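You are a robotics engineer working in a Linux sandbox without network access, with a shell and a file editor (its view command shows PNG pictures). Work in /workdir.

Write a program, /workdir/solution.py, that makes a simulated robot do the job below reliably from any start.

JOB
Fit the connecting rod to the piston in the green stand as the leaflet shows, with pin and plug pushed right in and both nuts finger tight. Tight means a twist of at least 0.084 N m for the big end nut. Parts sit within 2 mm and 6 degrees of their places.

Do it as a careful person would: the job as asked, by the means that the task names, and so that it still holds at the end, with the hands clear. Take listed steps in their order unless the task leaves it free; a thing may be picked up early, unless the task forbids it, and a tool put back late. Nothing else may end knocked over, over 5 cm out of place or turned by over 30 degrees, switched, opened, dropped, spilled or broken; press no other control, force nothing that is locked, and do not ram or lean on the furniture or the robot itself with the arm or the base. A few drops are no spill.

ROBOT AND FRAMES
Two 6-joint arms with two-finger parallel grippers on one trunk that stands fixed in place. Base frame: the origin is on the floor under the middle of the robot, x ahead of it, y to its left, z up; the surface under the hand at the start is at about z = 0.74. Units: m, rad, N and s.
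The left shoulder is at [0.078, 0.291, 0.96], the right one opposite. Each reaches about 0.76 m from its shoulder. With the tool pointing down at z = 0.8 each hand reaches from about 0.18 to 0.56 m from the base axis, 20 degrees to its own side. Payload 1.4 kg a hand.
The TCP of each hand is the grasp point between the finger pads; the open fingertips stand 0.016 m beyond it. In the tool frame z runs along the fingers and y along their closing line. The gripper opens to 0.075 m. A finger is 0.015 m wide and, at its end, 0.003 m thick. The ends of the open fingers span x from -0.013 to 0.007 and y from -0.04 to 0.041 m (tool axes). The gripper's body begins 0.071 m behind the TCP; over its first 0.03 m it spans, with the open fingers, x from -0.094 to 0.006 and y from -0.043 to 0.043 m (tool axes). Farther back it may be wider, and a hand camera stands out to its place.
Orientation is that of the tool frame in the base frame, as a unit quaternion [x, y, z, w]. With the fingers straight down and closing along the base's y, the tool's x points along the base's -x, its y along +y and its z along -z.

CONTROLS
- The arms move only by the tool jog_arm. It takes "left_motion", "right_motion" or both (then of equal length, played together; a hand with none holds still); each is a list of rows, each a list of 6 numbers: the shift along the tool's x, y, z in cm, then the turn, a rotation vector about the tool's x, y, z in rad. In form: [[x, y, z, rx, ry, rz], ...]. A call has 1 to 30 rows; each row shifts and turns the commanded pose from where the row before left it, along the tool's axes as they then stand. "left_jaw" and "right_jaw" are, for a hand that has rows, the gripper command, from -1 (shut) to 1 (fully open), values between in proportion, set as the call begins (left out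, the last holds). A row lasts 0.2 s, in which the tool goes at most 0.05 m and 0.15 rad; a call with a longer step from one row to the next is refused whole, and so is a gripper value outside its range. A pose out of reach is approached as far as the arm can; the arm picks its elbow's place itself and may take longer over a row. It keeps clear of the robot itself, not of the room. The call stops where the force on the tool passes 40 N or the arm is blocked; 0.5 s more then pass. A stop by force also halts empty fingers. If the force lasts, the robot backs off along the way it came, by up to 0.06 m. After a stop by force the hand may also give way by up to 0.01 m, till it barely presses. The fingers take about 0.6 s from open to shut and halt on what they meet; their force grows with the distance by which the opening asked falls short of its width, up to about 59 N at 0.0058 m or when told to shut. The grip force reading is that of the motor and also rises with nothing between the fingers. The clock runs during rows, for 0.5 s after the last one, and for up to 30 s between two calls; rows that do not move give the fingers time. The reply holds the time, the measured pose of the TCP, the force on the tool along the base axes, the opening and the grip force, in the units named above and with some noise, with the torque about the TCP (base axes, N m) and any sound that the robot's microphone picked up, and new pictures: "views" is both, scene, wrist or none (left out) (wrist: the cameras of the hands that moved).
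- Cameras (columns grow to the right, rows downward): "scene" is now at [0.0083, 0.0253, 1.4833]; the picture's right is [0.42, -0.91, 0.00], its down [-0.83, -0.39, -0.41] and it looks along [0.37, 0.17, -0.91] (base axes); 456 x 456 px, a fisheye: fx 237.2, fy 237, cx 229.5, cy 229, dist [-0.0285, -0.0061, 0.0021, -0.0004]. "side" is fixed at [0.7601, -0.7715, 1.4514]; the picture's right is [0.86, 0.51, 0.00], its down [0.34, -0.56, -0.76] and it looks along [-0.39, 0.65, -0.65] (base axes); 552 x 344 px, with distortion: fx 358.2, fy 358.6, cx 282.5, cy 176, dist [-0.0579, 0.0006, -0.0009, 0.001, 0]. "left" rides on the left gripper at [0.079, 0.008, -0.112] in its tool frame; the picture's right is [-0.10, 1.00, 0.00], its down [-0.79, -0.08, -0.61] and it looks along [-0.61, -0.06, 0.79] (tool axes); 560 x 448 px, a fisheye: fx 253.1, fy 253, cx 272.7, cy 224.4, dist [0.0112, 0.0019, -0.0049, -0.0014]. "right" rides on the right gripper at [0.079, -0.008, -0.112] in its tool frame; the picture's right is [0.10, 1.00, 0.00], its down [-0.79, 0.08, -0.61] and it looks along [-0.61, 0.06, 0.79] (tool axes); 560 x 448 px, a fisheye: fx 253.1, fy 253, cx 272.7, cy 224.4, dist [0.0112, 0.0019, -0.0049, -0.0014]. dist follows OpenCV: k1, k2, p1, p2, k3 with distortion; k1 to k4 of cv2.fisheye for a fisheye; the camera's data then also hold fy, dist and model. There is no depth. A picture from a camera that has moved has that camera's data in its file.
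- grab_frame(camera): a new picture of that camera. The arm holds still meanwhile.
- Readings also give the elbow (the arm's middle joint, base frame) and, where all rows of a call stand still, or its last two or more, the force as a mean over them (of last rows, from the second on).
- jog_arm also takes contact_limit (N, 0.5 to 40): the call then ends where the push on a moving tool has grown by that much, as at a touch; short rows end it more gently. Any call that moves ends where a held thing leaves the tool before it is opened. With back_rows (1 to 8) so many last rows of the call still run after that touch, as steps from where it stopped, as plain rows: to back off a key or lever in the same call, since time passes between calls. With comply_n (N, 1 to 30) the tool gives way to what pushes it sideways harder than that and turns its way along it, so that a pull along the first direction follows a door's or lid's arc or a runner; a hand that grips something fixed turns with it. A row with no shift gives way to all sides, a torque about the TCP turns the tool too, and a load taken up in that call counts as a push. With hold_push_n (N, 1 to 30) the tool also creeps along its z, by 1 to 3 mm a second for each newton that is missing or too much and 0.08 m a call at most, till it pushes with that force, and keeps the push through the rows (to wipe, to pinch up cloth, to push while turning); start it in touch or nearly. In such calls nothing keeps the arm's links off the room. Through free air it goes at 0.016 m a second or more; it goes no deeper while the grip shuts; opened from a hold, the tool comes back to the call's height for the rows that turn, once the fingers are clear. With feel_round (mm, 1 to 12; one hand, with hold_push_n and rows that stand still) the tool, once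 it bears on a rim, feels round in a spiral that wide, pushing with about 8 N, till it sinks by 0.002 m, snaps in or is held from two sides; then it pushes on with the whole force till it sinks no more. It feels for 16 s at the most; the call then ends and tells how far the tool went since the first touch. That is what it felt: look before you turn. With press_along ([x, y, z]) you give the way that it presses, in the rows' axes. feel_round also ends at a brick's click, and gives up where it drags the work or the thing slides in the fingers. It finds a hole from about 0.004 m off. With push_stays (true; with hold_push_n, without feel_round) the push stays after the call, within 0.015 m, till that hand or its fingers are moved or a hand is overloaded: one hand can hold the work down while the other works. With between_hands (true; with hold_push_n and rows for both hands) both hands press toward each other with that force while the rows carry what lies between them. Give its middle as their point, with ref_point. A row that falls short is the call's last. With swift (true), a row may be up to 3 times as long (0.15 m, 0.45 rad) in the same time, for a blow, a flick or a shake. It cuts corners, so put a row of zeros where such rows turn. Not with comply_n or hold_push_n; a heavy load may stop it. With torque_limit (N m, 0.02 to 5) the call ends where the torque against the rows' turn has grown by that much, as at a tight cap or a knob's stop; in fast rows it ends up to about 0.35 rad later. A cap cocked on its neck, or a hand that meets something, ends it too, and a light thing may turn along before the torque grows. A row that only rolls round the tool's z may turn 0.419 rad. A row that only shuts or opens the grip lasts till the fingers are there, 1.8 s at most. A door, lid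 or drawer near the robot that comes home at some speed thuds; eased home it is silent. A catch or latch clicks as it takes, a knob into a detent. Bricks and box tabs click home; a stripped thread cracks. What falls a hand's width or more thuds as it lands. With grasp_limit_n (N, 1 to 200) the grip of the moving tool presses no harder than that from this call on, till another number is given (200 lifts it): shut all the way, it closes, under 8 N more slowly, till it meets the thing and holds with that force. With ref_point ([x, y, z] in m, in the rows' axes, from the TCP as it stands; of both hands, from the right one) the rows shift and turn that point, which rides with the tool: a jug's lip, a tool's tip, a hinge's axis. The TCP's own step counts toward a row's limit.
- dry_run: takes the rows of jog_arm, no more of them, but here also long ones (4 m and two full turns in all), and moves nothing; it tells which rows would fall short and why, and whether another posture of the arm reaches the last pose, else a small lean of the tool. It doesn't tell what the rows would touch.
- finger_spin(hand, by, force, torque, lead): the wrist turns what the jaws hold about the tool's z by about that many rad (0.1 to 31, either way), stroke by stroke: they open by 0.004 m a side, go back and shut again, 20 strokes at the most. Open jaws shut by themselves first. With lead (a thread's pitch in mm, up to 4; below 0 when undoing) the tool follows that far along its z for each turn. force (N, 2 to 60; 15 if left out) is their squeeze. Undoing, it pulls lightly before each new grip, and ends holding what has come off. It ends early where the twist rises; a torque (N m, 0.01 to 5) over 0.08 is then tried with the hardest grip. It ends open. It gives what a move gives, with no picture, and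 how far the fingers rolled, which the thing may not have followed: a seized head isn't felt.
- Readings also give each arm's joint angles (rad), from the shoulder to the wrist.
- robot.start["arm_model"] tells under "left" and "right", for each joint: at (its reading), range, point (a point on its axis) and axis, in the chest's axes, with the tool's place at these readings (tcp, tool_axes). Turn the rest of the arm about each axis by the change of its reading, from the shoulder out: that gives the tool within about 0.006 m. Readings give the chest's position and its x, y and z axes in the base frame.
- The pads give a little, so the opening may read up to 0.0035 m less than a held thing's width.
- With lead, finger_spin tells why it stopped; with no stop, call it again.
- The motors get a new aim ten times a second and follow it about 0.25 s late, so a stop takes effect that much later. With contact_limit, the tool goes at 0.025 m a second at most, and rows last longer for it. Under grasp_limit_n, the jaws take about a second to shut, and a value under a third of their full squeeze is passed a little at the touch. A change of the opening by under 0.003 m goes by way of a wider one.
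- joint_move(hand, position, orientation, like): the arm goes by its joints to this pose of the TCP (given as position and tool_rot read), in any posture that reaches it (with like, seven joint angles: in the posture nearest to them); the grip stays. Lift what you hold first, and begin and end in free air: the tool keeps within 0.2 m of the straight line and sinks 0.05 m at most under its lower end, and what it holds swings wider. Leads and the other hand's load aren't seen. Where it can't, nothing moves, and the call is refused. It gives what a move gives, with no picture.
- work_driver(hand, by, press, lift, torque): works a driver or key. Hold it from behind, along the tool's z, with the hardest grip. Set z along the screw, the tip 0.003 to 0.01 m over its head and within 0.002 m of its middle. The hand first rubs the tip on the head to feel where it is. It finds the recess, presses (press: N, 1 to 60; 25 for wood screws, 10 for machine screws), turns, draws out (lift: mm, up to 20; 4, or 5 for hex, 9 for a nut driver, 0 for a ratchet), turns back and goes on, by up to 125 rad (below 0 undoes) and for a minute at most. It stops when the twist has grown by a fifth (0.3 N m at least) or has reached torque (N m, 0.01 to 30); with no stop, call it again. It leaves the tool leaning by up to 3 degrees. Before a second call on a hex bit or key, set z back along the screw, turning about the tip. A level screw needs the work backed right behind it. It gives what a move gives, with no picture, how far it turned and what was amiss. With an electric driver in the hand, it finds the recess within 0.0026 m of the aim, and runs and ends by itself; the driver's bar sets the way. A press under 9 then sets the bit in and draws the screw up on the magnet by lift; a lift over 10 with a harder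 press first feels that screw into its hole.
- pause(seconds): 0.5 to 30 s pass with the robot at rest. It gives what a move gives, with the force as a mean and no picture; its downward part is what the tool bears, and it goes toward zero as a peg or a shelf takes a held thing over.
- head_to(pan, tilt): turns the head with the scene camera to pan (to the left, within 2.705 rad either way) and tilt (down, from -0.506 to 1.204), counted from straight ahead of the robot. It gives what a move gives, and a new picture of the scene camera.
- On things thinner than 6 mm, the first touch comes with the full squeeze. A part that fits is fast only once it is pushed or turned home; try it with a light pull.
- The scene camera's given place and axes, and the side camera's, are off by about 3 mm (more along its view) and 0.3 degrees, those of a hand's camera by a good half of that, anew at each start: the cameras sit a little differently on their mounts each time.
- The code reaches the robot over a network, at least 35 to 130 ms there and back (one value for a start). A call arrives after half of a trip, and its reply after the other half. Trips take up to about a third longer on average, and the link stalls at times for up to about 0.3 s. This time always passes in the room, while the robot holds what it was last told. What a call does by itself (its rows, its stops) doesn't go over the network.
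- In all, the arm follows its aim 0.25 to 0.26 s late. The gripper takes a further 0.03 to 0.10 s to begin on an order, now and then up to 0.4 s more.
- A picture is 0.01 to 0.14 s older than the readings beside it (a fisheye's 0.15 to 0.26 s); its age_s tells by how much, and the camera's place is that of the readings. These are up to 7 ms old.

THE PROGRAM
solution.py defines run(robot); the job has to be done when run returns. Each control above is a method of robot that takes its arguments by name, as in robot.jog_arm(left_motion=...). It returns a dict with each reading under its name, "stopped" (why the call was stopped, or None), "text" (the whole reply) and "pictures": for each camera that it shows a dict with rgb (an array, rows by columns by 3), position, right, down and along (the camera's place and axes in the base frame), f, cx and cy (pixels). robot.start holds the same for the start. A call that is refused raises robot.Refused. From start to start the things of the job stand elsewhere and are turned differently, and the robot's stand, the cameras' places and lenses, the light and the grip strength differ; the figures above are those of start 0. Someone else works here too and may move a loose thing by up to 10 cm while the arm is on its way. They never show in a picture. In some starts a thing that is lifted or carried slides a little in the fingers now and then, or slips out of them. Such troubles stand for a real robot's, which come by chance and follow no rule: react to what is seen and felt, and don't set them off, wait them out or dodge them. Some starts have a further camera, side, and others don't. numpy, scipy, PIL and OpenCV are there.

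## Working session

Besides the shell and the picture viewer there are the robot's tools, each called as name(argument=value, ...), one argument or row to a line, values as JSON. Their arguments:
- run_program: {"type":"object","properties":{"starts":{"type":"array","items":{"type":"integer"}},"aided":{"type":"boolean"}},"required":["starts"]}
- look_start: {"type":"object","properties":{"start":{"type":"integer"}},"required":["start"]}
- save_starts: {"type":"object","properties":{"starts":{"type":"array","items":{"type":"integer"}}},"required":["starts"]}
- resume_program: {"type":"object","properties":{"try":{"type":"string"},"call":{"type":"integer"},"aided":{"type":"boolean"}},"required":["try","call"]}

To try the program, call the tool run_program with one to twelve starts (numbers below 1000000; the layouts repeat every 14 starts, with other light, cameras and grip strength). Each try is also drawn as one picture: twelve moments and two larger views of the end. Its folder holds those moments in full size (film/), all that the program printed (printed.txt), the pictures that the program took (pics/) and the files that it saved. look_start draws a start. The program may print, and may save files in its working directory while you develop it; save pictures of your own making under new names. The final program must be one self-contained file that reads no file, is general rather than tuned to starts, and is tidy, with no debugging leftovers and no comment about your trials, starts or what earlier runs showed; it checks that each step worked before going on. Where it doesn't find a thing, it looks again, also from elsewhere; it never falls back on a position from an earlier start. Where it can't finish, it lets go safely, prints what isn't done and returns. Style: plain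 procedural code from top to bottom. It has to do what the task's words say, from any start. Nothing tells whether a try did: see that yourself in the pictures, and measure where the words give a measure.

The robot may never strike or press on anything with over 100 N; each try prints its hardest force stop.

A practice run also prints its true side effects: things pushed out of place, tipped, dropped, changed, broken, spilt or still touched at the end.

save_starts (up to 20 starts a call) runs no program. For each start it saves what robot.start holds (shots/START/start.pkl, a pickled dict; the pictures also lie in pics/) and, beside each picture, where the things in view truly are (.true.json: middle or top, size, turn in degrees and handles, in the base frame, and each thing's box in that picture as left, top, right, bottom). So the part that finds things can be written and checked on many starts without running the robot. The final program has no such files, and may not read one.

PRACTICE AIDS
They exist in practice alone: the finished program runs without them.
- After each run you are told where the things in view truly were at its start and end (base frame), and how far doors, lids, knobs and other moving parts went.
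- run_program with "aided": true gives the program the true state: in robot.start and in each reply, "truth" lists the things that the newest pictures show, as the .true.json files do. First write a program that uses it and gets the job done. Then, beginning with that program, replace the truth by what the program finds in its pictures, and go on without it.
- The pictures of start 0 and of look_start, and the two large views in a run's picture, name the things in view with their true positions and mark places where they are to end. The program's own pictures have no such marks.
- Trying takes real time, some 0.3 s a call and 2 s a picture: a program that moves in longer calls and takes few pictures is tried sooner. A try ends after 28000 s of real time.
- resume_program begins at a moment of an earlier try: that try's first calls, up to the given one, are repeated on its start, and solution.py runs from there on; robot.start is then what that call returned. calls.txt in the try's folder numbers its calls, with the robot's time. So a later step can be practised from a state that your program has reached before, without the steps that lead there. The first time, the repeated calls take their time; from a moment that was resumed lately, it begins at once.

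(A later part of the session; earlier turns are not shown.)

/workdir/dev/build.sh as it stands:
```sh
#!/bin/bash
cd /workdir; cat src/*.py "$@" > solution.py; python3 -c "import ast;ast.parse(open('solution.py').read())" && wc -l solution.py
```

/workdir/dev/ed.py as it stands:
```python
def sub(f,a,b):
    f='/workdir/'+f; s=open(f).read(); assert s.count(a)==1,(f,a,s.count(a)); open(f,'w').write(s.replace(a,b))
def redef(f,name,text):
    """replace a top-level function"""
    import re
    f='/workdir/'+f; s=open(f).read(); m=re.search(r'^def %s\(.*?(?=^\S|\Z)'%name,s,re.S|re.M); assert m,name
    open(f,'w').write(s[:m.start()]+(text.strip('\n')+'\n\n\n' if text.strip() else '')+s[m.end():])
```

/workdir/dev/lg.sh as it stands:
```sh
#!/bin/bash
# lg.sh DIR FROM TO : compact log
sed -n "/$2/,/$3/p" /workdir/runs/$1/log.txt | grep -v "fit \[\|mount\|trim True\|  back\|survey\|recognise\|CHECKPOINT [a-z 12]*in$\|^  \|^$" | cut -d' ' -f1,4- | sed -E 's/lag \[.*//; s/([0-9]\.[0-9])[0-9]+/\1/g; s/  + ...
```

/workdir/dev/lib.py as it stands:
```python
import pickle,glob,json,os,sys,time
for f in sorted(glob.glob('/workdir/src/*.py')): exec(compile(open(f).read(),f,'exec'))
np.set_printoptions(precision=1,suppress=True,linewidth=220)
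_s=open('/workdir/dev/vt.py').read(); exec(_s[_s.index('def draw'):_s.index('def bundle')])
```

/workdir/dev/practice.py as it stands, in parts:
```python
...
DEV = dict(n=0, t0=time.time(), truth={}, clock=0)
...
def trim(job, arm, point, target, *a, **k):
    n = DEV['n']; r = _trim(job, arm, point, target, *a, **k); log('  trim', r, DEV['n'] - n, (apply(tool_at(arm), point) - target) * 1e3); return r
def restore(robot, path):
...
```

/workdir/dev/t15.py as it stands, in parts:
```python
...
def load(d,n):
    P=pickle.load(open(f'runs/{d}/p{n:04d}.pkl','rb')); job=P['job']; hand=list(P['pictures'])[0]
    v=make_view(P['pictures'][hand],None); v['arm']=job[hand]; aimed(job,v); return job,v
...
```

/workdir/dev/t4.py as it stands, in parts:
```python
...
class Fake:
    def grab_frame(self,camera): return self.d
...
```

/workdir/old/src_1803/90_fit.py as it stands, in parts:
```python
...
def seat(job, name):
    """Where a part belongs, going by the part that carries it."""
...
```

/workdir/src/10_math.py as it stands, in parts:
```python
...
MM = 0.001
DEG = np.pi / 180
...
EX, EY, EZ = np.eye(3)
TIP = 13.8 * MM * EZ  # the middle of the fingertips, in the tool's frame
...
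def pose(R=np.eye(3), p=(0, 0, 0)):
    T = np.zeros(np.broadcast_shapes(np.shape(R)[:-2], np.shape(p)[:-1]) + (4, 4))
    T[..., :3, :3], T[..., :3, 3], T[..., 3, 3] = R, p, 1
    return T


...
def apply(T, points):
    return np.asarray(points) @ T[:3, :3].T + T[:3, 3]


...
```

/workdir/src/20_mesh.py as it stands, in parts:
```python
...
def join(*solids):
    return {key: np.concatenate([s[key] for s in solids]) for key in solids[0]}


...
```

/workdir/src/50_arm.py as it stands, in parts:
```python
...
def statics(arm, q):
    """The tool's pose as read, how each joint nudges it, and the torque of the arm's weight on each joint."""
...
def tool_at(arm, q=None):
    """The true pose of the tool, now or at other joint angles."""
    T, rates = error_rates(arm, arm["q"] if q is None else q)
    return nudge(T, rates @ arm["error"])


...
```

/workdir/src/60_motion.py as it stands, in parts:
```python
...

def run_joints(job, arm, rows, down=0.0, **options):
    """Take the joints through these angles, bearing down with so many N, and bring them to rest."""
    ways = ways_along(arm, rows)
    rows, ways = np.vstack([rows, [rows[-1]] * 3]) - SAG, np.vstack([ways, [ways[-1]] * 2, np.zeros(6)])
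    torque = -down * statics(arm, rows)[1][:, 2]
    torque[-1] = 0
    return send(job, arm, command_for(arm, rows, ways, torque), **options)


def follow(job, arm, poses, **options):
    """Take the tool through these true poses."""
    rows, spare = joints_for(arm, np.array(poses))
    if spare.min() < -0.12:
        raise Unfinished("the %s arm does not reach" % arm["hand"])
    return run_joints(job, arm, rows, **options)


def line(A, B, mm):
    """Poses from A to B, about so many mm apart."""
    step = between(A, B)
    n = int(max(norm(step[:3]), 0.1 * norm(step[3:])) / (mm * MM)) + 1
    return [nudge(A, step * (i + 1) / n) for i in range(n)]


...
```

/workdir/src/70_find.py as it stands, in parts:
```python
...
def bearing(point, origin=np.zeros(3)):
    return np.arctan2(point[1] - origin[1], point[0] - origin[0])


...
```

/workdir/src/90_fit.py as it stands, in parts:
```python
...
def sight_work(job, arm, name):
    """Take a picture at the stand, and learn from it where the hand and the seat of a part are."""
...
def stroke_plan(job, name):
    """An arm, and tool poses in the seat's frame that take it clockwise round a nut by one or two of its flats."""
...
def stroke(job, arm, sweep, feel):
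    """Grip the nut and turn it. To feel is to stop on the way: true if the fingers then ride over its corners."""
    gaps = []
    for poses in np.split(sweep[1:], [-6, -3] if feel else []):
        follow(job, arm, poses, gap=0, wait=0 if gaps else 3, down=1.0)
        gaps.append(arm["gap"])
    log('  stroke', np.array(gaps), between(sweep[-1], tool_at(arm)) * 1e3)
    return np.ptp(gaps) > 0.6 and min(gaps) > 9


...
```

View /workdir/v/a.png

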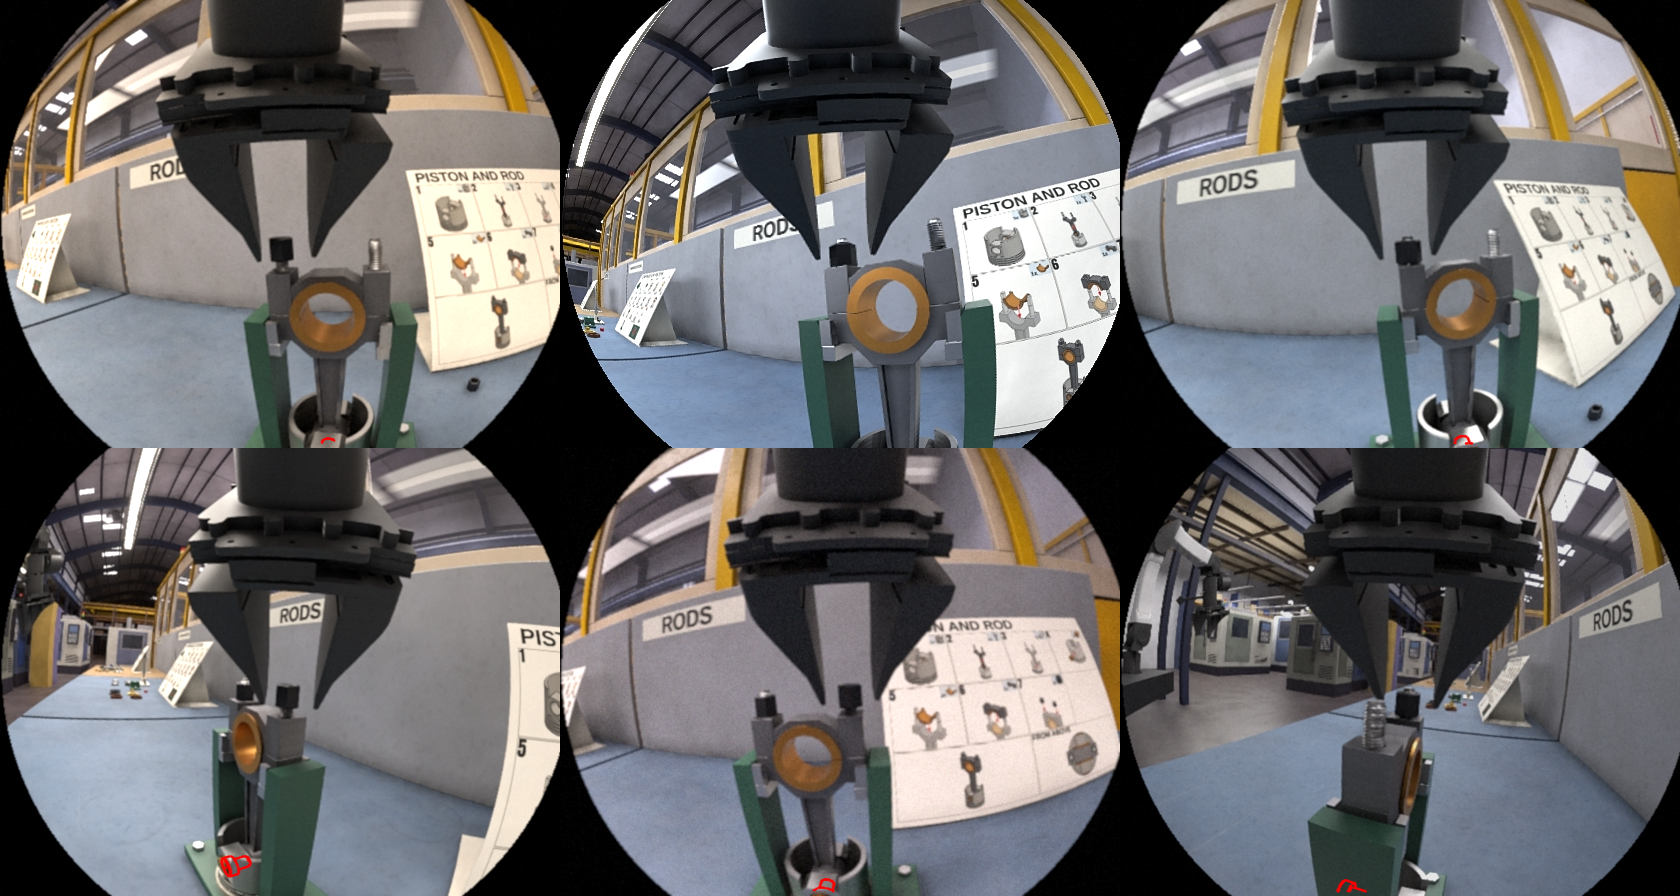

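```bash
cd /workdir; python3 - <<'E'
exec(open('dev/ed.py').read())
sub('src/60_motion.py','''def run_joints(job, arm, rows, down=0.0, **options):
    """Take the joints through these angles, bearing down with so many N, and bring them to rest."""''','''def run_joints(job, arm, rows, force=np.zeros(3), **options):
    """Take the joints through these angles, with the tool bearing with a force, and bring them to rest."""''')
sub('src/60_motion.py','torque = -down * statics(arm, rows)[1][:, 2]','torque = force @ statics(arm, rows)[1][:, :3]')
sub('src/90_fit.py','down=1.0','force=-EZ')
import pickle
P=pickle.load(open('runs/034_start102/p0310.pkl','rb')); print(P['job']['left']['holds'])
P=pickle.load(open('runs/034_start102/p0323.pkl','rb')); pickle.dump(dict(P['job'],n=323),open('runs/034_start102/ck_323.pkl','wb'))
E
sed -n '320,326p' runs/034_start102/calls.txt | cut -c1-100
cat > dev/x9.py <<'E'
def pinx(job):
    job['robot'].grab_frame(camera='scene'); T={t['name']:t for t in DEV['truth']}; ax=job['at']['stand'][:3,0]
    c0=DEV.setdefault('c0',np.array(T['engine piston']['centre']))
    return ' '.join('%.1f'%((np.array(T[k]['centre'])-c0)@ax*1e3) for k in('gudgeon pin','pin plug','rod cap') if k in T)+' y%d'%T['engine piston']['yaw']
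@guarded
def run(robot):
    job = restore(robot, CK); name='nut 1'
    arm, strokes = stroke_plan(job, name)
    half, lead = len(strokes) // 2, np.zeros(3)
    sight_work(job, arm, name)
    follow(job, arm, line(tool_at(arm), seat(job, name) @ strokes[half], 4) + list(seat(job, name) @ strokes[half::-1]))
    print(pinx(job), [bearing(s[:3,2])/DEG for s in strokes[[0,-1]]])
    for F in FORCES:
        sweep = seat(job, name) @ strokes
        trim(job, arm, TIP, apply(sweep[0], TIP), sweep[0][:3, 1], 4, 3)
        follow(job, arm, sweep[1:], gap=0, wait=3, force=job['at']['stand'][:3,:3]@F); a=pinx(job); g=arm['gap']
        follow(job, arm, pose(p=np.linspace(0, lead, len(sweep) - 1)) @ sweep[-2::-1], gap=28, wait=2)
        lead = np.clip(lead + 0.7 * (apply(sweep[0], TIP) - apply(tool_at(arm), TIP)), -8 * MM, 8 * MM)
        print(F, '%.1f'%g, a)
E
echo "CK='034_start102/ck_323.pkl'; FORCES=[(-2.5,0,-1)]*12" > dev/p.py; dev/build.sh dev/practice.py dev/p.py dev/x9.py
```

```text
nut 1
320 599.5 s jog_arm
321 601.8 s jog_arm
322 602.6 s joint_move
323 602.7 s grab_frame
324 607.3 s jog_arm
325 607.4 s grab_frame
326 613.9 s jog_arm
2086 solution.py
```

resume_program(
  try="034_start102",
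  call=323,
  aided=true,
)

```text
start 102: the program ran to its end; ended at 740 s after 39 calls; force stops 0; side effects: none; picture: runs/035_start102/film.png
truly, at the start (base frame, m): connecting rod middle [0.368, 0.232, 0.749], turned -36.0 degrees; gudgeon pin middle [0.422, 0.086, 0.758], turned -33.0 degrees; pin plug middle [0.461, 0.062, 0.758], turned -33.0 degrees; bearing shell middle [0.482, 0.218, 0.75], turned 19.0 degrees; rod cap middle [0.573, 0.408, 0.752], turned -13.0 degrees; big end nut middle [0.719, 0.219, 0.746], turned 84.0 degrees; big end nut middle [0.683, 0.078, 0.746], turned -76.0 degrees; engine piston middle [0.545, 0.262, 0.781], turned -45.0 degrees; pin block middle [0.464, 0.059, 0.747], turned -33.0 degrees
truly, at the end (base frame, m): connecting rod middle [0.544, 0.262, 0.852], turned 135.0 degrees; gudgeon pin middle [0.544, 0.261, 0.786], turned -45.0 degrees; pin plug middle [0.529, 0.246, 0.786], turned -45.0 degrees; bearing shell middle [0.544, 0.261, 0.881], turned 135.0 degrees; rod cap middle [0.544, 0.262, 0.903], turned -44.0 degrees; big end nut middle [0.719, 0.219, 0.746], turned 84.0 degrees; big end nut middle [0.526, 0.28, 0.924], turned -24.0 degrees; engine piston middle [0.545, 0.262, 0.781], turned -45.0 degrees; pin block middle [0.464, 0.058, 0.747], turned -33.0 degrees; leaflet middle [0.938, 0.21, 0.873], turned -42.0 degrees
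0.7 -19.1 -0.7 y-44 [np.float64(19.999999999940478), np.float64(-99.99999999992971)]
(-2.5, 0, -1) 12.5 -0.7 -19.8 -0.7 y-45
(-2.5, 0, -1) 12.5 -0.7 -20.5 -0.7 y-45
(-2.5, 0, -1) 12.5 -2.1 -20.5 -0.7 y-45
(-2.5, 0, -1) 12.5 -2.1 -21.9 -0.7 y-45
(-2.5, 0, -1) 12.5 -2.1 -21.9 -0.7 y-45
(-2.5, 0, -1) 12.5 -2.1 -21.9 -0.7 y-45
(-2.5, 0, -1) 12.5 -2.1 -21.9 -1.4 y-45
(-2.5, 0, -1) 12.2 -2.1 -21.9 -0.7 y-45
(-2.5, 0, -1) 12.5 -2.1 -21.9 -1.4 y-45
(-2.5, 0, -1) 12.2 -2.1 -21.9 -0.7 y-45
(-2.5, 0, -1) 12.2 -0.7 -21.9 -0.0 y-45
(-2.5, 0, -1) 12.2 -0.7 -21.9 -1.4 y-45
```

```bash
cd /workdir; sed -i "s/print(F, '%.1f'%g, a)/print(a, end=' | ')/" dev/x9.py; echo "CK='034_start102/ck_323.pkl'; FORCES=[(2.5,0,-1)]*12" > dev/p.py; dev/build.sh dev/practice.py dev/p.py dev/x9.py
```

```text
2086 solution.py
```

resume_program(
  try="034_start102",
  call=323,
  aided=true,
)

```text
start 102: the program ran to its end; ended at 738 s after 39 calls; force stops 0; side effects: none; picture: runs/036_start102/film.png
truly, at the start (base frame, m): connecting rod middle [0.368, 0.232, 0.749], turned -36.0 degrees; gudgeon pin middle [0.422, 0.086, 0.758], turned -33.0 degrees; pin plug middle [0.461, 0.062, 0.758], turned -33.0 degrees; bearing shell middle [0.482, 0.218, 0.75], turned 19.0 degrees; rod cap middle [0.573, 0.408, 0.752], turned -13.0 degrees; big end nut middle [0.719, 0.219, 0.746], turned 84.0 degrees; big end nut middle [0.683, 0.078, 0.746], turned -76.0 degrees; engine piston middle [0.545, 0.262, 0.781], turned -45.0 degrees; pin block middle [0.464, 0.059, 0.747], turned -33.0 degrees
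truly, at the end (base frame, m): connecting rod middle [0.544, 0.262, 0.852], turned 135.0 degrees; pin plug middle [0.522, 0.239, 0.784], turned -45.0 degrees; bearing shell middle [0.544, 0.261, 0.881], turned 135.0 degrees; rod cap middle [0.544, 0.262, 0.903], turned -44.0 degrees; big end nut middle [0.719, 0.219, 0.746], turned 84.0 degrees; big end nut middle [0.526, 0.28, 0.924], turned -24.0 degrees; engine piston middle [0.544, 0.261, 0.781], turned -45.0 degrees; pin block middle [0.464, 0.058, 0.747], turned -33.0 degrees; leaflet middle [0.938, 0.21, 0.873], turned -42.0 degrees
-19.1 -0.7 y-44 [np.float64(19.999999999940478), np.float64(-99.99999999992971)]
-20.5 -0.0 y-45 | -20.5 -0.0 y-45 | -21.9 -0.0 y-45 | -21.9 -0.0 y-45 | -21.9 -0.0 y-45 | -23.3 -0.0 y-45 | -23.3 -0.0 y-45 | -24.8 -0.0 y-45 | -27.6 -0.0 y-45 | -29.0 -0.0 y-45 | -30.4 -0.0 y-45 | -31.8 -0.0 y-45 |
```

```bash
cd /workdir; echo "CK='034_start102/ck_323.pkl'; FORCES=[(0,0,-5)]*12" > dev/p.py; dev/build.sh dev/practice.py dev/p.py dev/x9.py
```

```text
2086 solution.py
```

resume_program(
  try="034_start102",
  call=323,
  aided=true,
)

```text
start 102: the program ran to its end; ended at 743 s after 39 calls; force stops 0; side effects: none; picture: runs/037_start102/film.png
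truly, at the start (base frame, m): connecting rod middle [0.368, 0.232, 0.749], turned -36.0 degrees; gudgeon pin middle [0.422, 0.086, 0.758], turned -33.0 degrees; pin plug middle [0.461, 0.062, 0.758], turned -33.0 degrees; bearing shell middle [0.482, 0.218, 0.75], turned 19.0 degrees; rod cap middle [0.573, 0.408, 0.752], turned -13.0 degrees; big end nut middle [0.719, 0.219, 0.746], turned 84.0 degrees; big end nut middle [0.683, 0.078, 0.746], turned -76.0 degrees; engine piston middle [0.545, 0.262, 0.781], turned -45.0 degrees; pin block middle [0.464, 0.059, 0.747], turned -33.0 degrees
truly, at the end (base frame, m): connecting rod middle [0.544, 0.262, 0.852], turned 135.0 degrees; pin plug middle [0.477, 0.129, 0.747], turned -11.0 degrees; bearing shell middle [0.544, 0.261, 0.881], turned 135.0 degrees; rod cap middle [0.544, 0.262, 0.903], turned -44.0 degrees; big end nut middle [0.719, 0.219, 0.746], turned 84.0 degrees; big end nut middle [0.526, 0.28, 0.924], turned -24.0 degrees; engine piston middle [0.544, 0.261, 0.781], turned -45.0 degrees; pin block middle [0.464, 0.058, 0.747], turned -33.0 degrees; leaflet middle [0.938, 0.21, 0.873], turned -42.0 degrees
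-19.1 -0.7 y-44 [np.float64(19.999999999940478), np.float64(-99.99999999992971)]
-19.8 0.7 y-45 | -20.5 -0.0 y-45 | -20.5 -0.7 y-45 | -21.9 -0.0 y-45 | -21.9 -0.0 y-45 | -22.6 -0.0 y-45 | -23.3 -0.0 y-45 | -23.3 -0.0 y-45 | -24.8 -0.0 y-45 | -24.8 -0.0 y-45 | -141.6 -0.0 y-45 | -141.6 -0.0 y-45 |
```

```bash
cd /workdir; echo "CK='034_start102/ck_323.pkl'; FORCES=[(-4.5,0,-0.5)]*12" > dev/p.py; dev/build.sh dev/practice.py dev/p.py dev/x9.py
```

```text
2086 solution.py
```

resume_program(
  try="034_start102",
  call=323,
  aided=true,
)

```text
start 102: the program ran to its end; ended at 744 s after 39 calls; force stops 0; side effects: none; picture: runs/038_start102/film.png
truly, at the start (base frame, m): connecting rod middle [0.368, 0.232, 0.749], turned -36.0 degrees; gudgeon pin middle [0.422, 0.086, 0.758], turned -33.0 degrees; pin plug middle [0.461, 0.062, 0.758], turned -33.0 degrees; bearing shell middle [0.482, 0.218, 0.75], turned 19.0 degrees; rod cap middle [0.573, 0.408, 0.752], turned -13.0 degrees; big end nut middle [0.719, 0.219, 0.746], turned 84.0 degrees; big end nut middle [0.683, 0.078, 0.746], turned -76.0 degrees; engine piston middle [0.545, 0.262, 0.781], turned -45.0 degrees; pin block middle [0.464, 0.059, 0.747], turned -33.0 degrees
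truly, at the end (base frame, m): connecting rod middle [0.544, 0.262, 0.852], turned 135.0 degrees; pin plug middle [0.531, 0.248, 0.786], turned -45.0 degrees; bearing shell middle [0.544, 0.261, 0.881], turned 135.0 degrees; rod cap middle [0.544, 0.262, 0.903], turned -44.0 degrees; big end nut middle [0.719, 0.219, 0.746], turned 84.0 degrees; big end nut middle [0.526, 0.28, 0.924], turned -25.0 degrees; engine piston middle [0.545, 0.262, 0.781], turned -45.0 degrees; pin block middle [0.464, 0.058, 0.747], turned -33.0 degrees; leaflet middle [0.938, 0.21, 0.873], turned -42.0 degrees
-19.1 -0.7 y-44 [np.float64(19.999999999940478), np.float64(-99.99999999992971)]
-19.1 -0.7 y-45 | -19.1 -0.7 y-45 | -19.1 -0.7 y-45 | -19.1 -0.7 y-45 | -19.1 -0.7 y-45 | -19.1 -0.7 y-45 | -19.1 -0.7 y-45 | -19.1 -0.7 y-45 | -19.8 -0.7 y-45 | -19.1 -0.7 y-45 | -19.8 -0.7 y-45 | -19.1 -0.7 y-45 |
```

```bash
cd /workdir; head -14 runs/038_start102/trace.txt; W=150 dev/lg.sh 034_start99 "CHECKPOINT plugdone" "SLIPPED"; grep -n "recognise\|survey cap" runs/034_start99/log.txt | sed -n '/cap/p' | head -12 | cut -d' ' -f1,4-
```

```text
325 j19 l tip 3.9 25.6 186.6 | dq -188 447 -627 851 -728 -1197 | e 1 -7 0 4 -0 -7 | g 28.2 0 | F 1 -1 0
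327 j25 l tip -2.8 21.7 186.7 | dq 431 -184 303 -391 1612 2234 | e 0 -2 -6 -3 2 4 | g 12.5 27 | F 2 -1 0
329 j21 l tip 3.7 28.2 186.4 | dq -427 176 -292 388 -1608 -2229 | e -1 -1 -10 7 -4 -12 | g 27.5 0 | F -1 0 -1
330 j25 l tip -2.6 21.8 186.5 | dq 426 -176 291 -386 1604 2231 | e 1 -2 -4 -5 5 2 | g 12.5 26 | F 0 -1 0
332 j21 l tip 3.2 28.0 186.0 | dq -427 174 -286 382 -1605 -2234 | e -1 2 -16 11 -3 -10 | g 27.5 0 | F -0 0 -0
333 j25 l tip -2.8 22.5 186.2 | dq 428 -174 286 -380 1604 2232 | e 0 -2 -4 -8 6 3 | g 12.5 26 | F 1 -1 -0
335 j21 l tip 3.7 27.8 187.1 | dq -428 175 -291 383 -1606 -2231 | e -1 2 -13 9 -1 -11 | g 27.5 0 | F -3 0 -1
336 j25 l tip -2.2 22.3 187.1 | dq 431 -172 285 -379 1614 2233 | e -1 -5 1 -12 -1 1 | g 12.5 26 | F -0 -0 -0
338 j21 l tip 4.4 28.5 186.3 | dq -429 173 -284 377 -1613 -2233 | e -2 1 -13 9 -2 -11 | g 27.5 0 | F -0 0 0
339 j25 l tip -1.6 22.6 186.4 | dq 429 -172 285 -379 1611 2235 | e -2 -6 0 -10 1 -0 | g 12.5 26 | F 1 -0 0
341 j21 l tip 3.1 25.6 185.3 | dq -436 176 -287 375 -1615 -2237 | e 1 -2 -13 15 2 -12 | g 27.5 0 | F -2 1 -2
342 j25 l tip -1.4 23.3 185.6 | dq 436 -173 281 -367 1611 2237 | e -2 -10 6 -19 4 -1 | g 12.5 26 | F 1 -2 0
344 j21 l tip 5.3 26.8 186.7 | dq -430 174 -290 373 -1608 -2235 | e -2 -9 3 6 -1 -11 | g 27.5 0 | F -1 -1 -0
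345 j25 l tip -1.8 21.4 186.6 | dq 429 -172 288 -376 1618 2235 | e -1 -11 8 -15 -5 -0 | g 12.2 26 | F -0 -1 1
[239 CHECKPOINT plugdone
[243 plan shell left 1.4 None 1.4
[257 shut 38.5 [-1.3 0.2 -0.8] ;[258 grasp shell left 38.5 [1.3 0. 0.8]
[259 CHECKPOINT shell
[264 near [ 0.1 0.2 18. ] [ 0.5 0.7 -0.1] 
[266 enter 0 0 [-0.1 0.1 4.9]
[270 in_work shell True [0.3 0.1 0.2] [-1. 0.6 -0.2] [([0.5, 0.0, 0.8], 90.0, 2)]
[270 CHECKPOINT shelldone
[273 plan cap right 0.6 None 0.6
[282 shut 65.9 [ 0.7 0.4 -0.3] ;[283 grasp cap right 65.9 [-0.7 0. 0.3]
[284 CHECKPOINT cap
[285 NOTE jog_arm stopped in row 10 (right hand): the held thing left the tool; the commanded pose is now the measured one stopped in row 10 (right ha
[286 SLIPPED cap
4:[10 survey cap 2 0 [434.2 -32.3 740. ]
194:[273 recognise cap 1 0.9308687
207:[291 survey cap 2 0 [493.  -39.1 763.8]
217:[294 recognise cap 2 0.8212278
225:[296 recognise cap 1 0.86295456
243:[313 recognise cap 2 0.31471804
245:[316 survey cap 1 0 [ 303.2 -165.6  763.8]
258:[319 recognise cap 2 0.33302292
260:[323 survey cap 1 1 [ 303.2 -165.6  763.8]
273:[326 recognise cap 2 0.30481502
275:[330 survey cap 1 1 [ 303.2 -165.6  763.8]
288:[332 recognise cap 2 0.32238427
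```

```bash
cd /workdir; sed -n '200,244p' runs/034_start99/log.txt | grep -v "survey [^c]" | cut -d' ' -f1,4- | cut -c1-150; cat > dev/tr.py <<'E'
import pickle,glob,sys
d,word,a,b=sys.argv[1],sys.argv[2].split(','),int(sys.argv[3]),int(sys.argv[4]); last=None
for f in sorted(glob.glob(f'runs/{d}/p[01]*.pkl')):
    n=int(f[-8:-4])
    if a<=n<=b:
        P=pickle.load(open(f,'rb')); v=[(t['centre'],t['yaw'],t['tilt']) for t in P['truth'] or [] if any(w in t['name'] for w in word)]
        if v!=last and v: print(n,v); last=v
E
python3 dev/tr.py 034_start99 cap 280 330;  python3 dev/tr.py 034_start99 plug,gud,conn 236 275; awk '$1>=259 && $1<=270' runs/034_start99/trace.txt
```

```text
[282   shut 65.9 [ 0.7  0.4 -0.3]
[283 grasp cap right 65.9 [-0.7  0.   0.3  0.   0.   0. ]
[284   fit ['cap'] 0.82 [-0.6 -1.   0.7 13.7 -3.2 -1.6]
[284 CHECKPOINT cap
[285 NOTE jog_arm stopped in row 10 (right hand): the held thing left the tool; the commanded pose is now the measured one stopped in row 10 (right ha
[286 SLIPPED cap
[291 survey cap 2 0 [493.  -39.1 763.8]
[294   fit ['block'] 0.90 [-1.4  0.1  0.1  3.2  3.6  4.2]
[294   fit ['cap'] 0.39 [  0.5  -1.8   1.9   0.   -0.  -16.7]
[294   fit ['cap'] 0.38 [  1.7  -1.7   0.5  -0.   -0.  -47.7]
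[294   fit ['cap'] 0.31 [  0.6   2.   -0.7  -0.    0.  -30.1]
[294   fit ['cap'] 0.40 [ -1.1   1.2  -1.1   0.   -0.  100.8]
[294   fit ['cap'] 0.39 [ 0.1  1.7 -0.5  0.  -0.  -1.8]
[294   fit ['cap'] 0.39 [   0.9    2.5   -0.5    0.    -0.  -106.5]
[294 recognise cap 2 0.8212278
[294   fit ['cap'] 0.76 [  0.9   0.1  -0.    3.9 -11.2  -8. ]
[296   fit ['cap'] 0.38 [ 1.  -0.   1.   0.  -0.  63.4]
[296   fit ['cap'] 0.40 [  1.3  -0.5   1.2   0.   -0.  -20.7]
[296   fit ['cap'] 0.40 [   1.4   -0.5    1.1    0.    -0.  -122.8]
[296   fit ['cap'] 0.33 [-1.4  1.3  1.2  0.   0.  97. ]
[296   fit ['cap'] 0.42 [-0.5  0.7 -2.1 -0.  -0.  48.6]
[296   fit ['cap'] 0.38 [-2.3  3.1 -1.5 -0.  -0.  -7.2]
[296 recognise cap 1 0.86295456
[296   fit ['cap'] 0.79 [ 0.  -0.1  0.2  2.2 -9.4 -4.4]
[296 plan cap right 1.3 [ 0.1 -1.   0.1  0.3] 0.48016147455573865
[299   fit ['cap'] 0.73 [-1.1  0.   0.3 -5.  10.5  7. ]
[301   trim True 1 [-0.  -0.5  0.2]
[302   trim True 0 [-0.5 -0.8 -0.2]
[303   shut 18.9 [ 0.8 -0.3 -0.4]
[304 grasp cap right 18.9 [-0.8  0.   0.4 -0.   0.  -0. ]
[313   fit ['block'] 0.93 [ 0.2 -1.7  1.7 -1.3  3.2 -1.4]
[313   fit ['cap'] 0.30 [-0.7 -1.9  3.9  0.  -0.  63.4]
[313   fit ['cap'] 0.31 [ -1.    0.8   4.    0.   -0.  -36.8]
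[313   fit ['cap'] 0.31 [  -0.9    0.9    4.1    0.    -0.  -148.7]
[313   fit ['cap'] 0.19 [ -2.1   2.6  -1.7  -0.    0.  -72.1]
[313   fit ['cap'] 0.20 [  -3.     2.4   -2.4   -0.     0.  -204.2]
[313   fit ['cap'] 0.19 [  -0.3    3.3    0.8    0.    -0.  -149.9]
[313   fit ['cap'] 0.28 [  2.2  -4.4  -3.6   0.   -0.  -14.8]
[313   fit ['cap'] 0.29 [   2.5   -6.7   -3.8    0.    -0.  -112.6]
[313   fit ['cap'] 0.28 [   2.1   -4.3   -5.    -0.     0.  -184.1]
[313 recognise cap 2 0.31471804
284 [([0.431, -0.029, 0.786], 163.0, 0)]
290 [([0.484, -0.037, 0.752], 43.0, 180)]
313 [([0.297, -0.161, 0.773], 95.0, 90)]
239 [([0.57, 0.0, 0.852], 89.0, 0), ([0.571, 0.0, 0.786], -92.0, 90), ([0.551, 0.001, 0.786], -92.0, 90)]
270 [([0.57, 0.0, 0.852], 90.0, 0), ([0.569, 0.0, 0.786], -90.0, 90), ([0.547, 0.0, 0.786], -90.0, 90)]
260 j26 l tip -9.5 -2.9 219.4 | dq -488 -661 624 -330 -1290 -1162 | e 1 -9 1 -4 -7 2 | g 38.5 28 | F 1 -1 -1
261 j0 l tip -9.7 -3.1 219.4 | dq -0 -0 0 0 0 -0 | e 1 -9 1 -4 -7 2 | g 38.5 28 | F 2 -1 0
263 j16 l tip -9.9 0.2 166.6 | dq 4 23 172 -193 -1 9 | e 0 -10 2 -10 -1 -3 | g 38.5 29 | F 1 0 0
265 j2 l tip -9.9 -0.7 160.6 | dq -2 12 1 -7 -0 -0 | e 1 23 -3 -12 0 0 | g 38.5 28 | F -0 -0 0
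266 j4 l tip -10.1 -0.2 153.8 | dq -1 12 1 -3 -0 -0 | e 0 23 -4 3 0 0 | g 38.5 29 | F -2 1 0
267 j2 l tip -10.0 0.3 153.4 | dq 0 1 -2 2 0 0 | e -0 -3 -1 -2 -0 -0 | g 38.5 29 | F -2 1 -1
268 j6 l tip -10.9 1.3 153.9 | dq -4 -1 0 5 -15 -5 | e 2 -1 -2 -5 14 5 | g 52.5 0 | F -2 1 1
269 j9 l tip -40.0 2.0 167.3 | dq -38 -99 103 17 -24 -35 | e -1 -9 -1 -3 -3 1 | g 52.5 0 | F -1 0 -0
```

View /workdir/runs/034_start103/film.png

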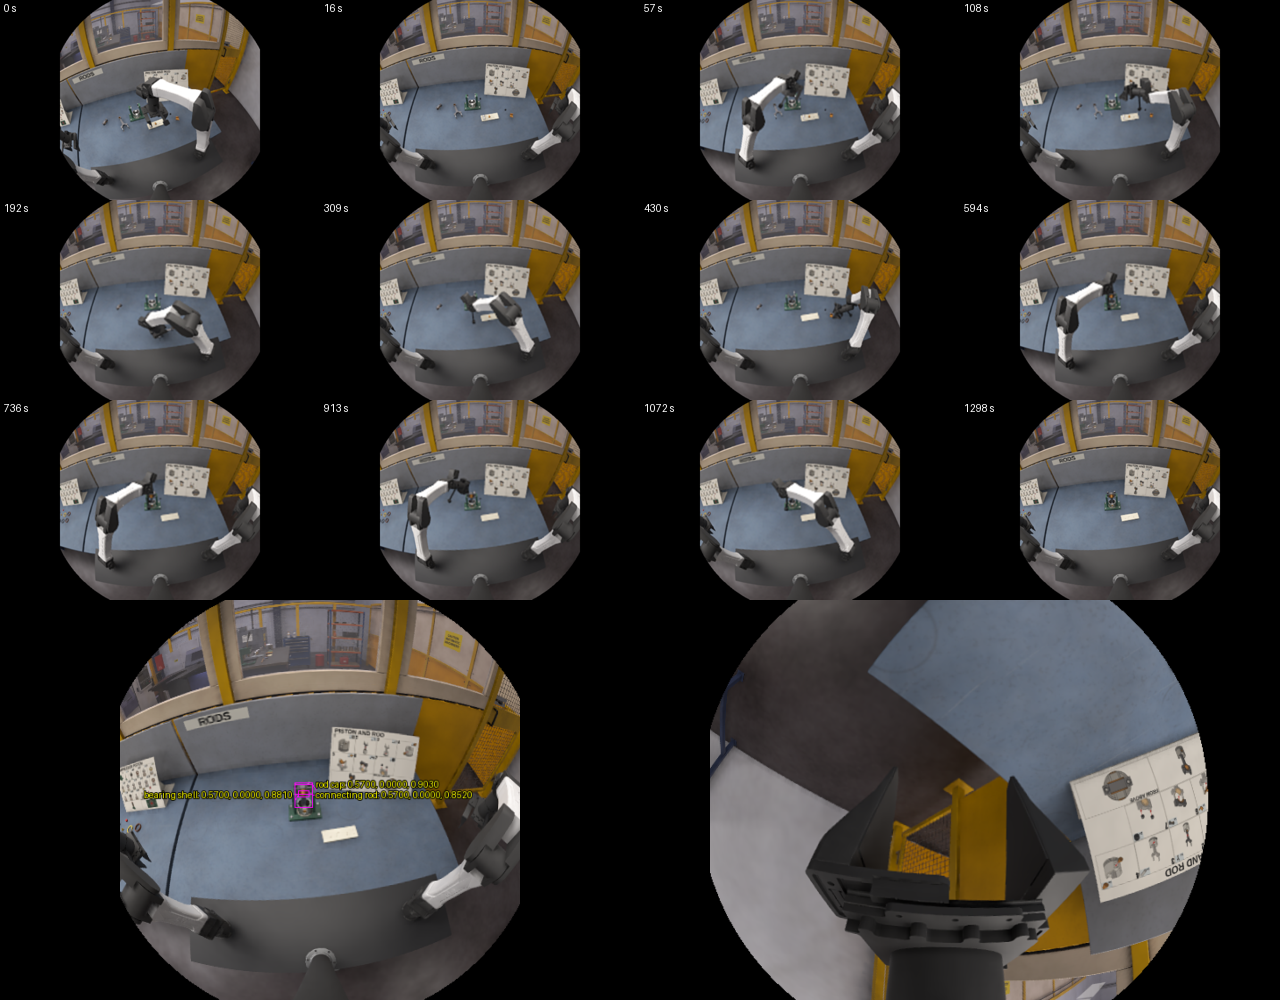

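```bash
cd /workdir; grep -h "NOTE" runs/03[0-4]_*/log.txt | grep -iv "left the tool" | cut -d' ' -f5- | sed -E 's/[0-9.]+/N/g' | cut -c1-110 | sort | uniq -c | sort -rn | head; ls; ls v | head -50; cat NOTES* 2>/dev/null | head
```

```text
     14 jog_arm None left hand out of reach, approached as far as the arm can: row N (row N: the arm would meet the ro
      2 jog_arm None left hand out of reach, approached as far as the arm can: row N (row N: the arm would meet the ot
      1 jog_arm stopped in row N (right hand): the force on the tool passed its limit at N N (the readings are from af
      1 jog_arm stopped in row N (right hand): the arm was blocked; the commanded pose is now the measured one stopped
      1 jog_arm stopped in row N (left hand): the arm was blocked (arm near the other arm); the commanded pose is now 
dev
old
pics
runs
shots
solution.py
src
start0
v
a.png
b.png
c.png
s0.png
scenes.png
```

```bash
cd /workdir; grep -il "click" runs/*/log.txt runs/*/printed.txt 2>/dev/null | head; grep -h -i "sound\|heard" runs/*/log.txt runs/*/printed.txt | sed -E 's/[0-9.]+/N/g' | grep -o -i "\(sound\|heard\).\{0,50\}" | sort | uniq -c | sort -rn | head -5; grep -h "work 1[0-9] \|work 2[0-9] \|work 3[0-9] " runs/*/log.txt | head; python3 - <<'E'
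import json,glob
seen=set()
for f in glob.glob('shots/0/pics/*.true.json')+glob.glob('shots/3/pics/*.true.json'):
    X=json.load(open(f)); X=X if isinstance(X,list) else X.get('things',X)
    for t in X:
        if t['name'] not in seen and ('pin' in t['name'] or 'pist' in t['name']): seen.add(t['name']); print(t)
E
ls dev old; python3 dev/pv.py 034_start103 219 034_start102 200 names=plug zoom=plug m=45 raw=1 size=560x448
```

```text
     12 heard: thud
      2 heard: thud | stopped in row N (left hand): the held th
{'name': 'gudgeon pin', 'centre': [0.45, -0.119, 0.758], 'size': [0.016, 0.016, 0.041], 'yaw': -76.0, 'tilt': 90, 'foot_top_z': [0.75, 0.766], 'box': [299, 191, 315, 200]}
{'name': 'pin plug', 'centre': [0.462, -0.163, 0.758], 'size': [0.016, 0.016, 0.02], 'yaw': -76.0, 'tilt': 90, 'foot_top_z': [0.749, 0.766], 'box': [299, 203, 307, 209]}
{'name': 'engine piston', 'centre': [0.57, 0.0, 0.781], 'size': [0.06, 0.06, 0.054], 'yaw': -90.0, 'tilt': 0, 'foot_top_z': [0.754, 0.808], 'box': [353, 166, 376, 192]}
{'name': 'pin block', 'centre': [0.462, -0.167, 0.747], 'size': [0.146, 0.056, 0.014], 'yaw': -76.0, 'tilt': 0, 'foot_top_z': [0.74, 0.754], 'box': [284, 190, 319, 234]}
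dev:
a2.py
a3.py
a4.py
a5.py
a6.py
build.sh
cal2.pkl
e1.py
e2.py
e3.py
e4.py
e5.py
ed.py
fake.py
fh.py
fk.py
fk2.py
fs.py
fs2.py
grips.py
held.py
held2.py
kin.pkl
kin.py
last.sh
layouts.pkl
lg.sh
lib.py
mock.py
mv0.py
mv1.py
mv2.py
names.py
p.py
p1.py
p2.py
p3.py
p4.py
p5.py
par.json
parts.pkl
practice.py
pv.py
rec.py
regress.py
shapes.py
show.py
slides.py
standfits.pkl
standfits2.pkl
t1.py
t10.py
t11.py
t12.py
t13.py
t14.py
t15.py
t16.py
t17.py
t18.py
t19.py
t2.py
t3.py
t4.py
t5.py
t6.py
t7.py
t8.py
t9.py
tr.py
vt.py
walk.py
x1.py
x2.py
x3.py
x4.py
x5.py
x6.py
x7.py
x8.py
x9.py

old:
src0
src_029
src_030
src_034
src_1803
src_1905
```

View /workdir/v/a.png

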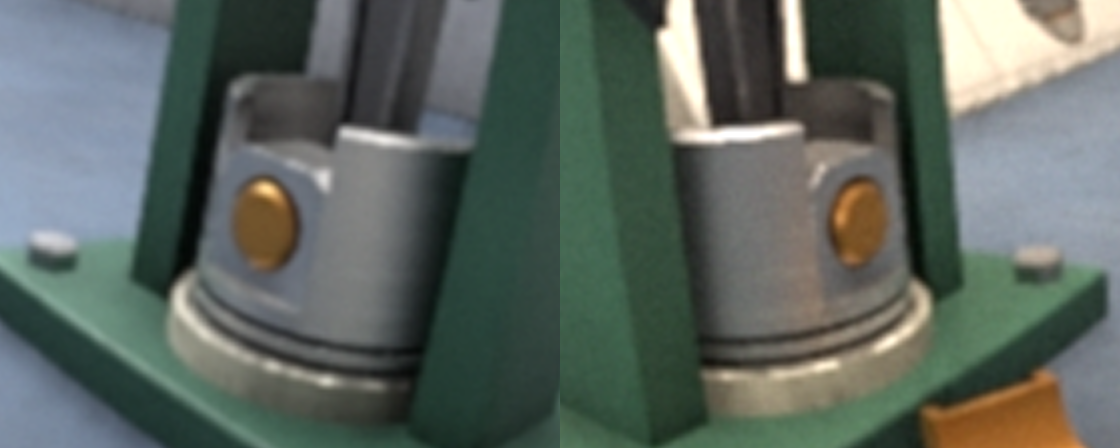

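```bash
cd /workdir; python3 dev/tr.py 034_start103 nut 470 560;  awk '$1>=496 && $1<=524' runs/034_start103/trace.txt | cut -c1-110
```

```text
471 [([0.57, -0.026, 0.927], 126.0, 0), ([0.57, 0.026, 0.921], -144.0, 0)]
483 [([0.57, -0.026, 0.926], 8.0, 0), ([0.57, 0.026, 0.921], -144.0, 0)]
501 [([0.57, -0.026, 0.924], -102.0, 0), ([0.57, 0.026, 0.921], -144.0, 0)]
526 [([0.57, -0.026, 0.922], 130.0, 0), ([0.57, 0.026, 0.921], -144.0, 0)]
550 [([0.57, -0.026, 0.921], -149.0, 0), ([0.57, 0.026, 0.921], -144.0, 0)]
554 [([0.569, -0.026, 0.921], -150.0, 0), ([0.57, 0.026, 0.921], -145.0, 0)]
496 j21 r tip -2.2 -22.5 184.8 | dq -447 45 -84 107 -1998 -1979 | e 1 9 -11 1 -0 -0 | g 28.5 0 | F 1 0 0
497 j17 r tip 4.1 -25.2 184.1 | dq 298 -417 829 -999 1281 1171 | e 1 -7 -11 10 8 10 | g 12.3 28 | F 3 1 -2
498 j6 r tip 4.4 -27.1 184.3 | dq 95 100 -196 232 403 301 | e 3 -0 -22 21 19 10 | g 12.3 28 | F 1 0 -1
499 j6 r tip 4.1 -29.4 184.2 | dq 57 271 -544 658 316 509 | e 2 1 -20 15 10 2 | g 12.3 28 | F -1 -2 -2
500 j21 r tip 0.8 -19.0 192.0 | dq -449 51 -115 107 -2011 -1975 | e -0 11 -4 13 11 -6 | g 28.5 0 | F 1 0 -0
502 j2 r tip -2.5 -23.0 181.5 | dq -7 3 25 5 0 -1 | e -3 -4 3 4 -0 1 | g 28.5 0 | F 2 -0 0
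503 j2 r tip -0.5 -22.8 187.2 | dq -3 -3 -6 -6 -15 0 | e 1 1 -21 -13 -14 -0 | g 28.5 0 | F -1 -1 -0
504 j17 r tip 3.7 -23.5 187.2 | dq 308 -427 833 -989 1313 1174 | e -1 -3 -7 6 2 4 | g 13.5 30 | F 1 2 -1
505 j6 r tip 4.5 -26.6 186.9 | dq 93 103 -200 235 400 301 | e 2 1 -15 12 15 3 | g 13.2 30 | F 2 2 -1
506 j6 r tip 2.8 -28.0 186.8 | dq 60 271 -541 658 317 512 | e -0 3 -15 6 6 -8 | g 12.3 30 | F -1 -4 0
507 j21 r tip -0.8 -24.5 185.4 | dq -459 47 -82 97 -2007 -1995 | e 1 10 -10 5 0 -2 | g 28.2 0 | F -2 -0 -1
508 j2 r tip -0.2 -22.7 181.8 | dq 3 2 13 -23 -1 2 | e 7 -3 -15 1 -16 -2 | g 28.2 0 | F 3 -0 0
509 j2 r tip -1.1 -21.0 190.9 | dq 2 -12 -0 -2 -19 -0 | e -1 -29 -2 2 -14 0 | g 28.2 0 | F 3 0 -0
510 j2 r tip -0.7 -21.8 190.7 | dq -1 -2 3 -2 3 -0 | e 0 28 -5 2 16 0 | g 28.2 0 | F -0 -0 0
511 j2 r tip -1.0 -21.3 187.8 | dq 1 4 0 -0 5 0 | e -1 26 -3 0 13 -0 | g 28.2 0 | F -3 -1 0
512 j16 r tip 2.9 -24.2 185.7 | dq 306 -412 816 -976 1302 1173 | e -1 -2 -17 16 3 10 | g 12.3 28 | F 2 0 -2
513 j6 r tip 3.8 -26.6 185.5 | dq 95 105 -205 242 408 302 | e 0 -0 -18 18 8 9 | g 12.3 28 | F 1 1 -1
514 j6 r tip 4.5 -28.9 185.6 | dq 53 272 -545 654 308 501 | e 1 -0 -15 15 7 8 | g 12.3 27 | F 2 2 -0
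515 j21 r tip -1.9 -23.0 181.4 | dq -451 38 -59 83 -2000 -1967 | e 1 15 -36 25 -3 -6 | g 28.2 0 | F -1 0 -1
516 j2 r tip -0.7 -21.5 191.4 | dq 0 -18 4 -12 -7 0 | e -0 -21 -7 -5 -14 -0 | g 28.2 0 | F 5 0 0
517 j2 r tip -0.9 -21.6 187.3 | dq -0 7 2 -2 -1 -0 | e 0 28 -5 3 1 0 | g 28.2 0 | F -1 -0 1
518 j16 r tip 4.5 -24.9 183.8 | dq 301 -396 796 -961 1292 1164 | e -0 -9 -10 13 2 10 | g 12.3 26 | F 3 2 -2
519 j6 r tip 4.6 -26.0 183.6 | dq 97 105 -206 242 408 302 | e 0 -8 -11 14 8 9 | g 12.3 26 | F 2 2 -2
520 j6 r tip 3.9 -28.3 183.8 | dq 56 271 -543 656 312 505 | e -0 -7 -10 10 3 4 | g 12.3 26 | F 1 1 -2
521 j21 r tip -0.3 -21.0 184.3 | dq -452 49 -95 104 -2007 -1971 | e 1 4 -17 13 -0 -4 | g 28.2 0 | F 1 1 -0
522 j16 r tip 4.2 -23.5 183.4 | dq 301 -424 848 -1011 1287 1166 | e -1 -10 -13 21 2 8 | g 12.3 27 | F 4 2 -2
523 j6 r tip 5.0 -26.4 183.1 | dq 94 103 -203 241 408 304 | e 1 -7 -17 23 8 5 | g 12.3 26 | F 3 0 -2
524 j6 r tip 4.7 -28.6 182.9 | dq 55 275 -552 664 312 499 | e 1 -10 -8 11 3 6 | g 12.3 27 | F 1 0 -1
```

```bash
cd /workdir; for d in runs/034_*; do echo -n "${d#*start}: "; grep -B1 "in_work nut" $d/log.txt | grep "fit" | awk '{printf "%s ", $6}' | sed 's/0\././g'; echo; done; python3 dev/pv.py 034_start103 471 501 550 034_start106 518 613 034_start100 634 names=nut_2 zoom=nut_2 m=30 size=400x400 cols=3 sight=stand
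```

```text
100: .75 .72 .74 .71 .70 .62 .76 .77 .77 .68 .71 .63 .66 
101: .77 .75 .74 .80 .73 .74 .58 .62 .63 .67 .67 .67 .66 
102: .78 .81 .79 .71 .72 .63 .81 .78 .81 .82 .79 .70 
103: .72 .76 .65 .62 .76 .77 .78 .73 .72 .74 .69 .73 .74 .51 .54 .70 .55 
105: .73 .72 .70 .78 .80 .69 .72 .67 .72 .73 .74 .74 .70 .62 .69 .68 .56 
106: .83 .83 .85 .86 .77 .71 .75 .68 .73 .61 .63 .63 
107: .80 .82 .77 .74 .59 .60 
108: .78 .75 .78 .79 .80 .78 .66 .76 .69 .66 .81 .73 .74 .83 .79 .76 .82 .78 .77 .70 .72 .82 
109: .84 .84 .83 .84 .91 .74 .74 
111: .88 .80 .86 .90 .89 .79 
98: .87 .80 .86 .90 .90 .78 .69 .69 .67 .66 .60 .67 
99: 
```

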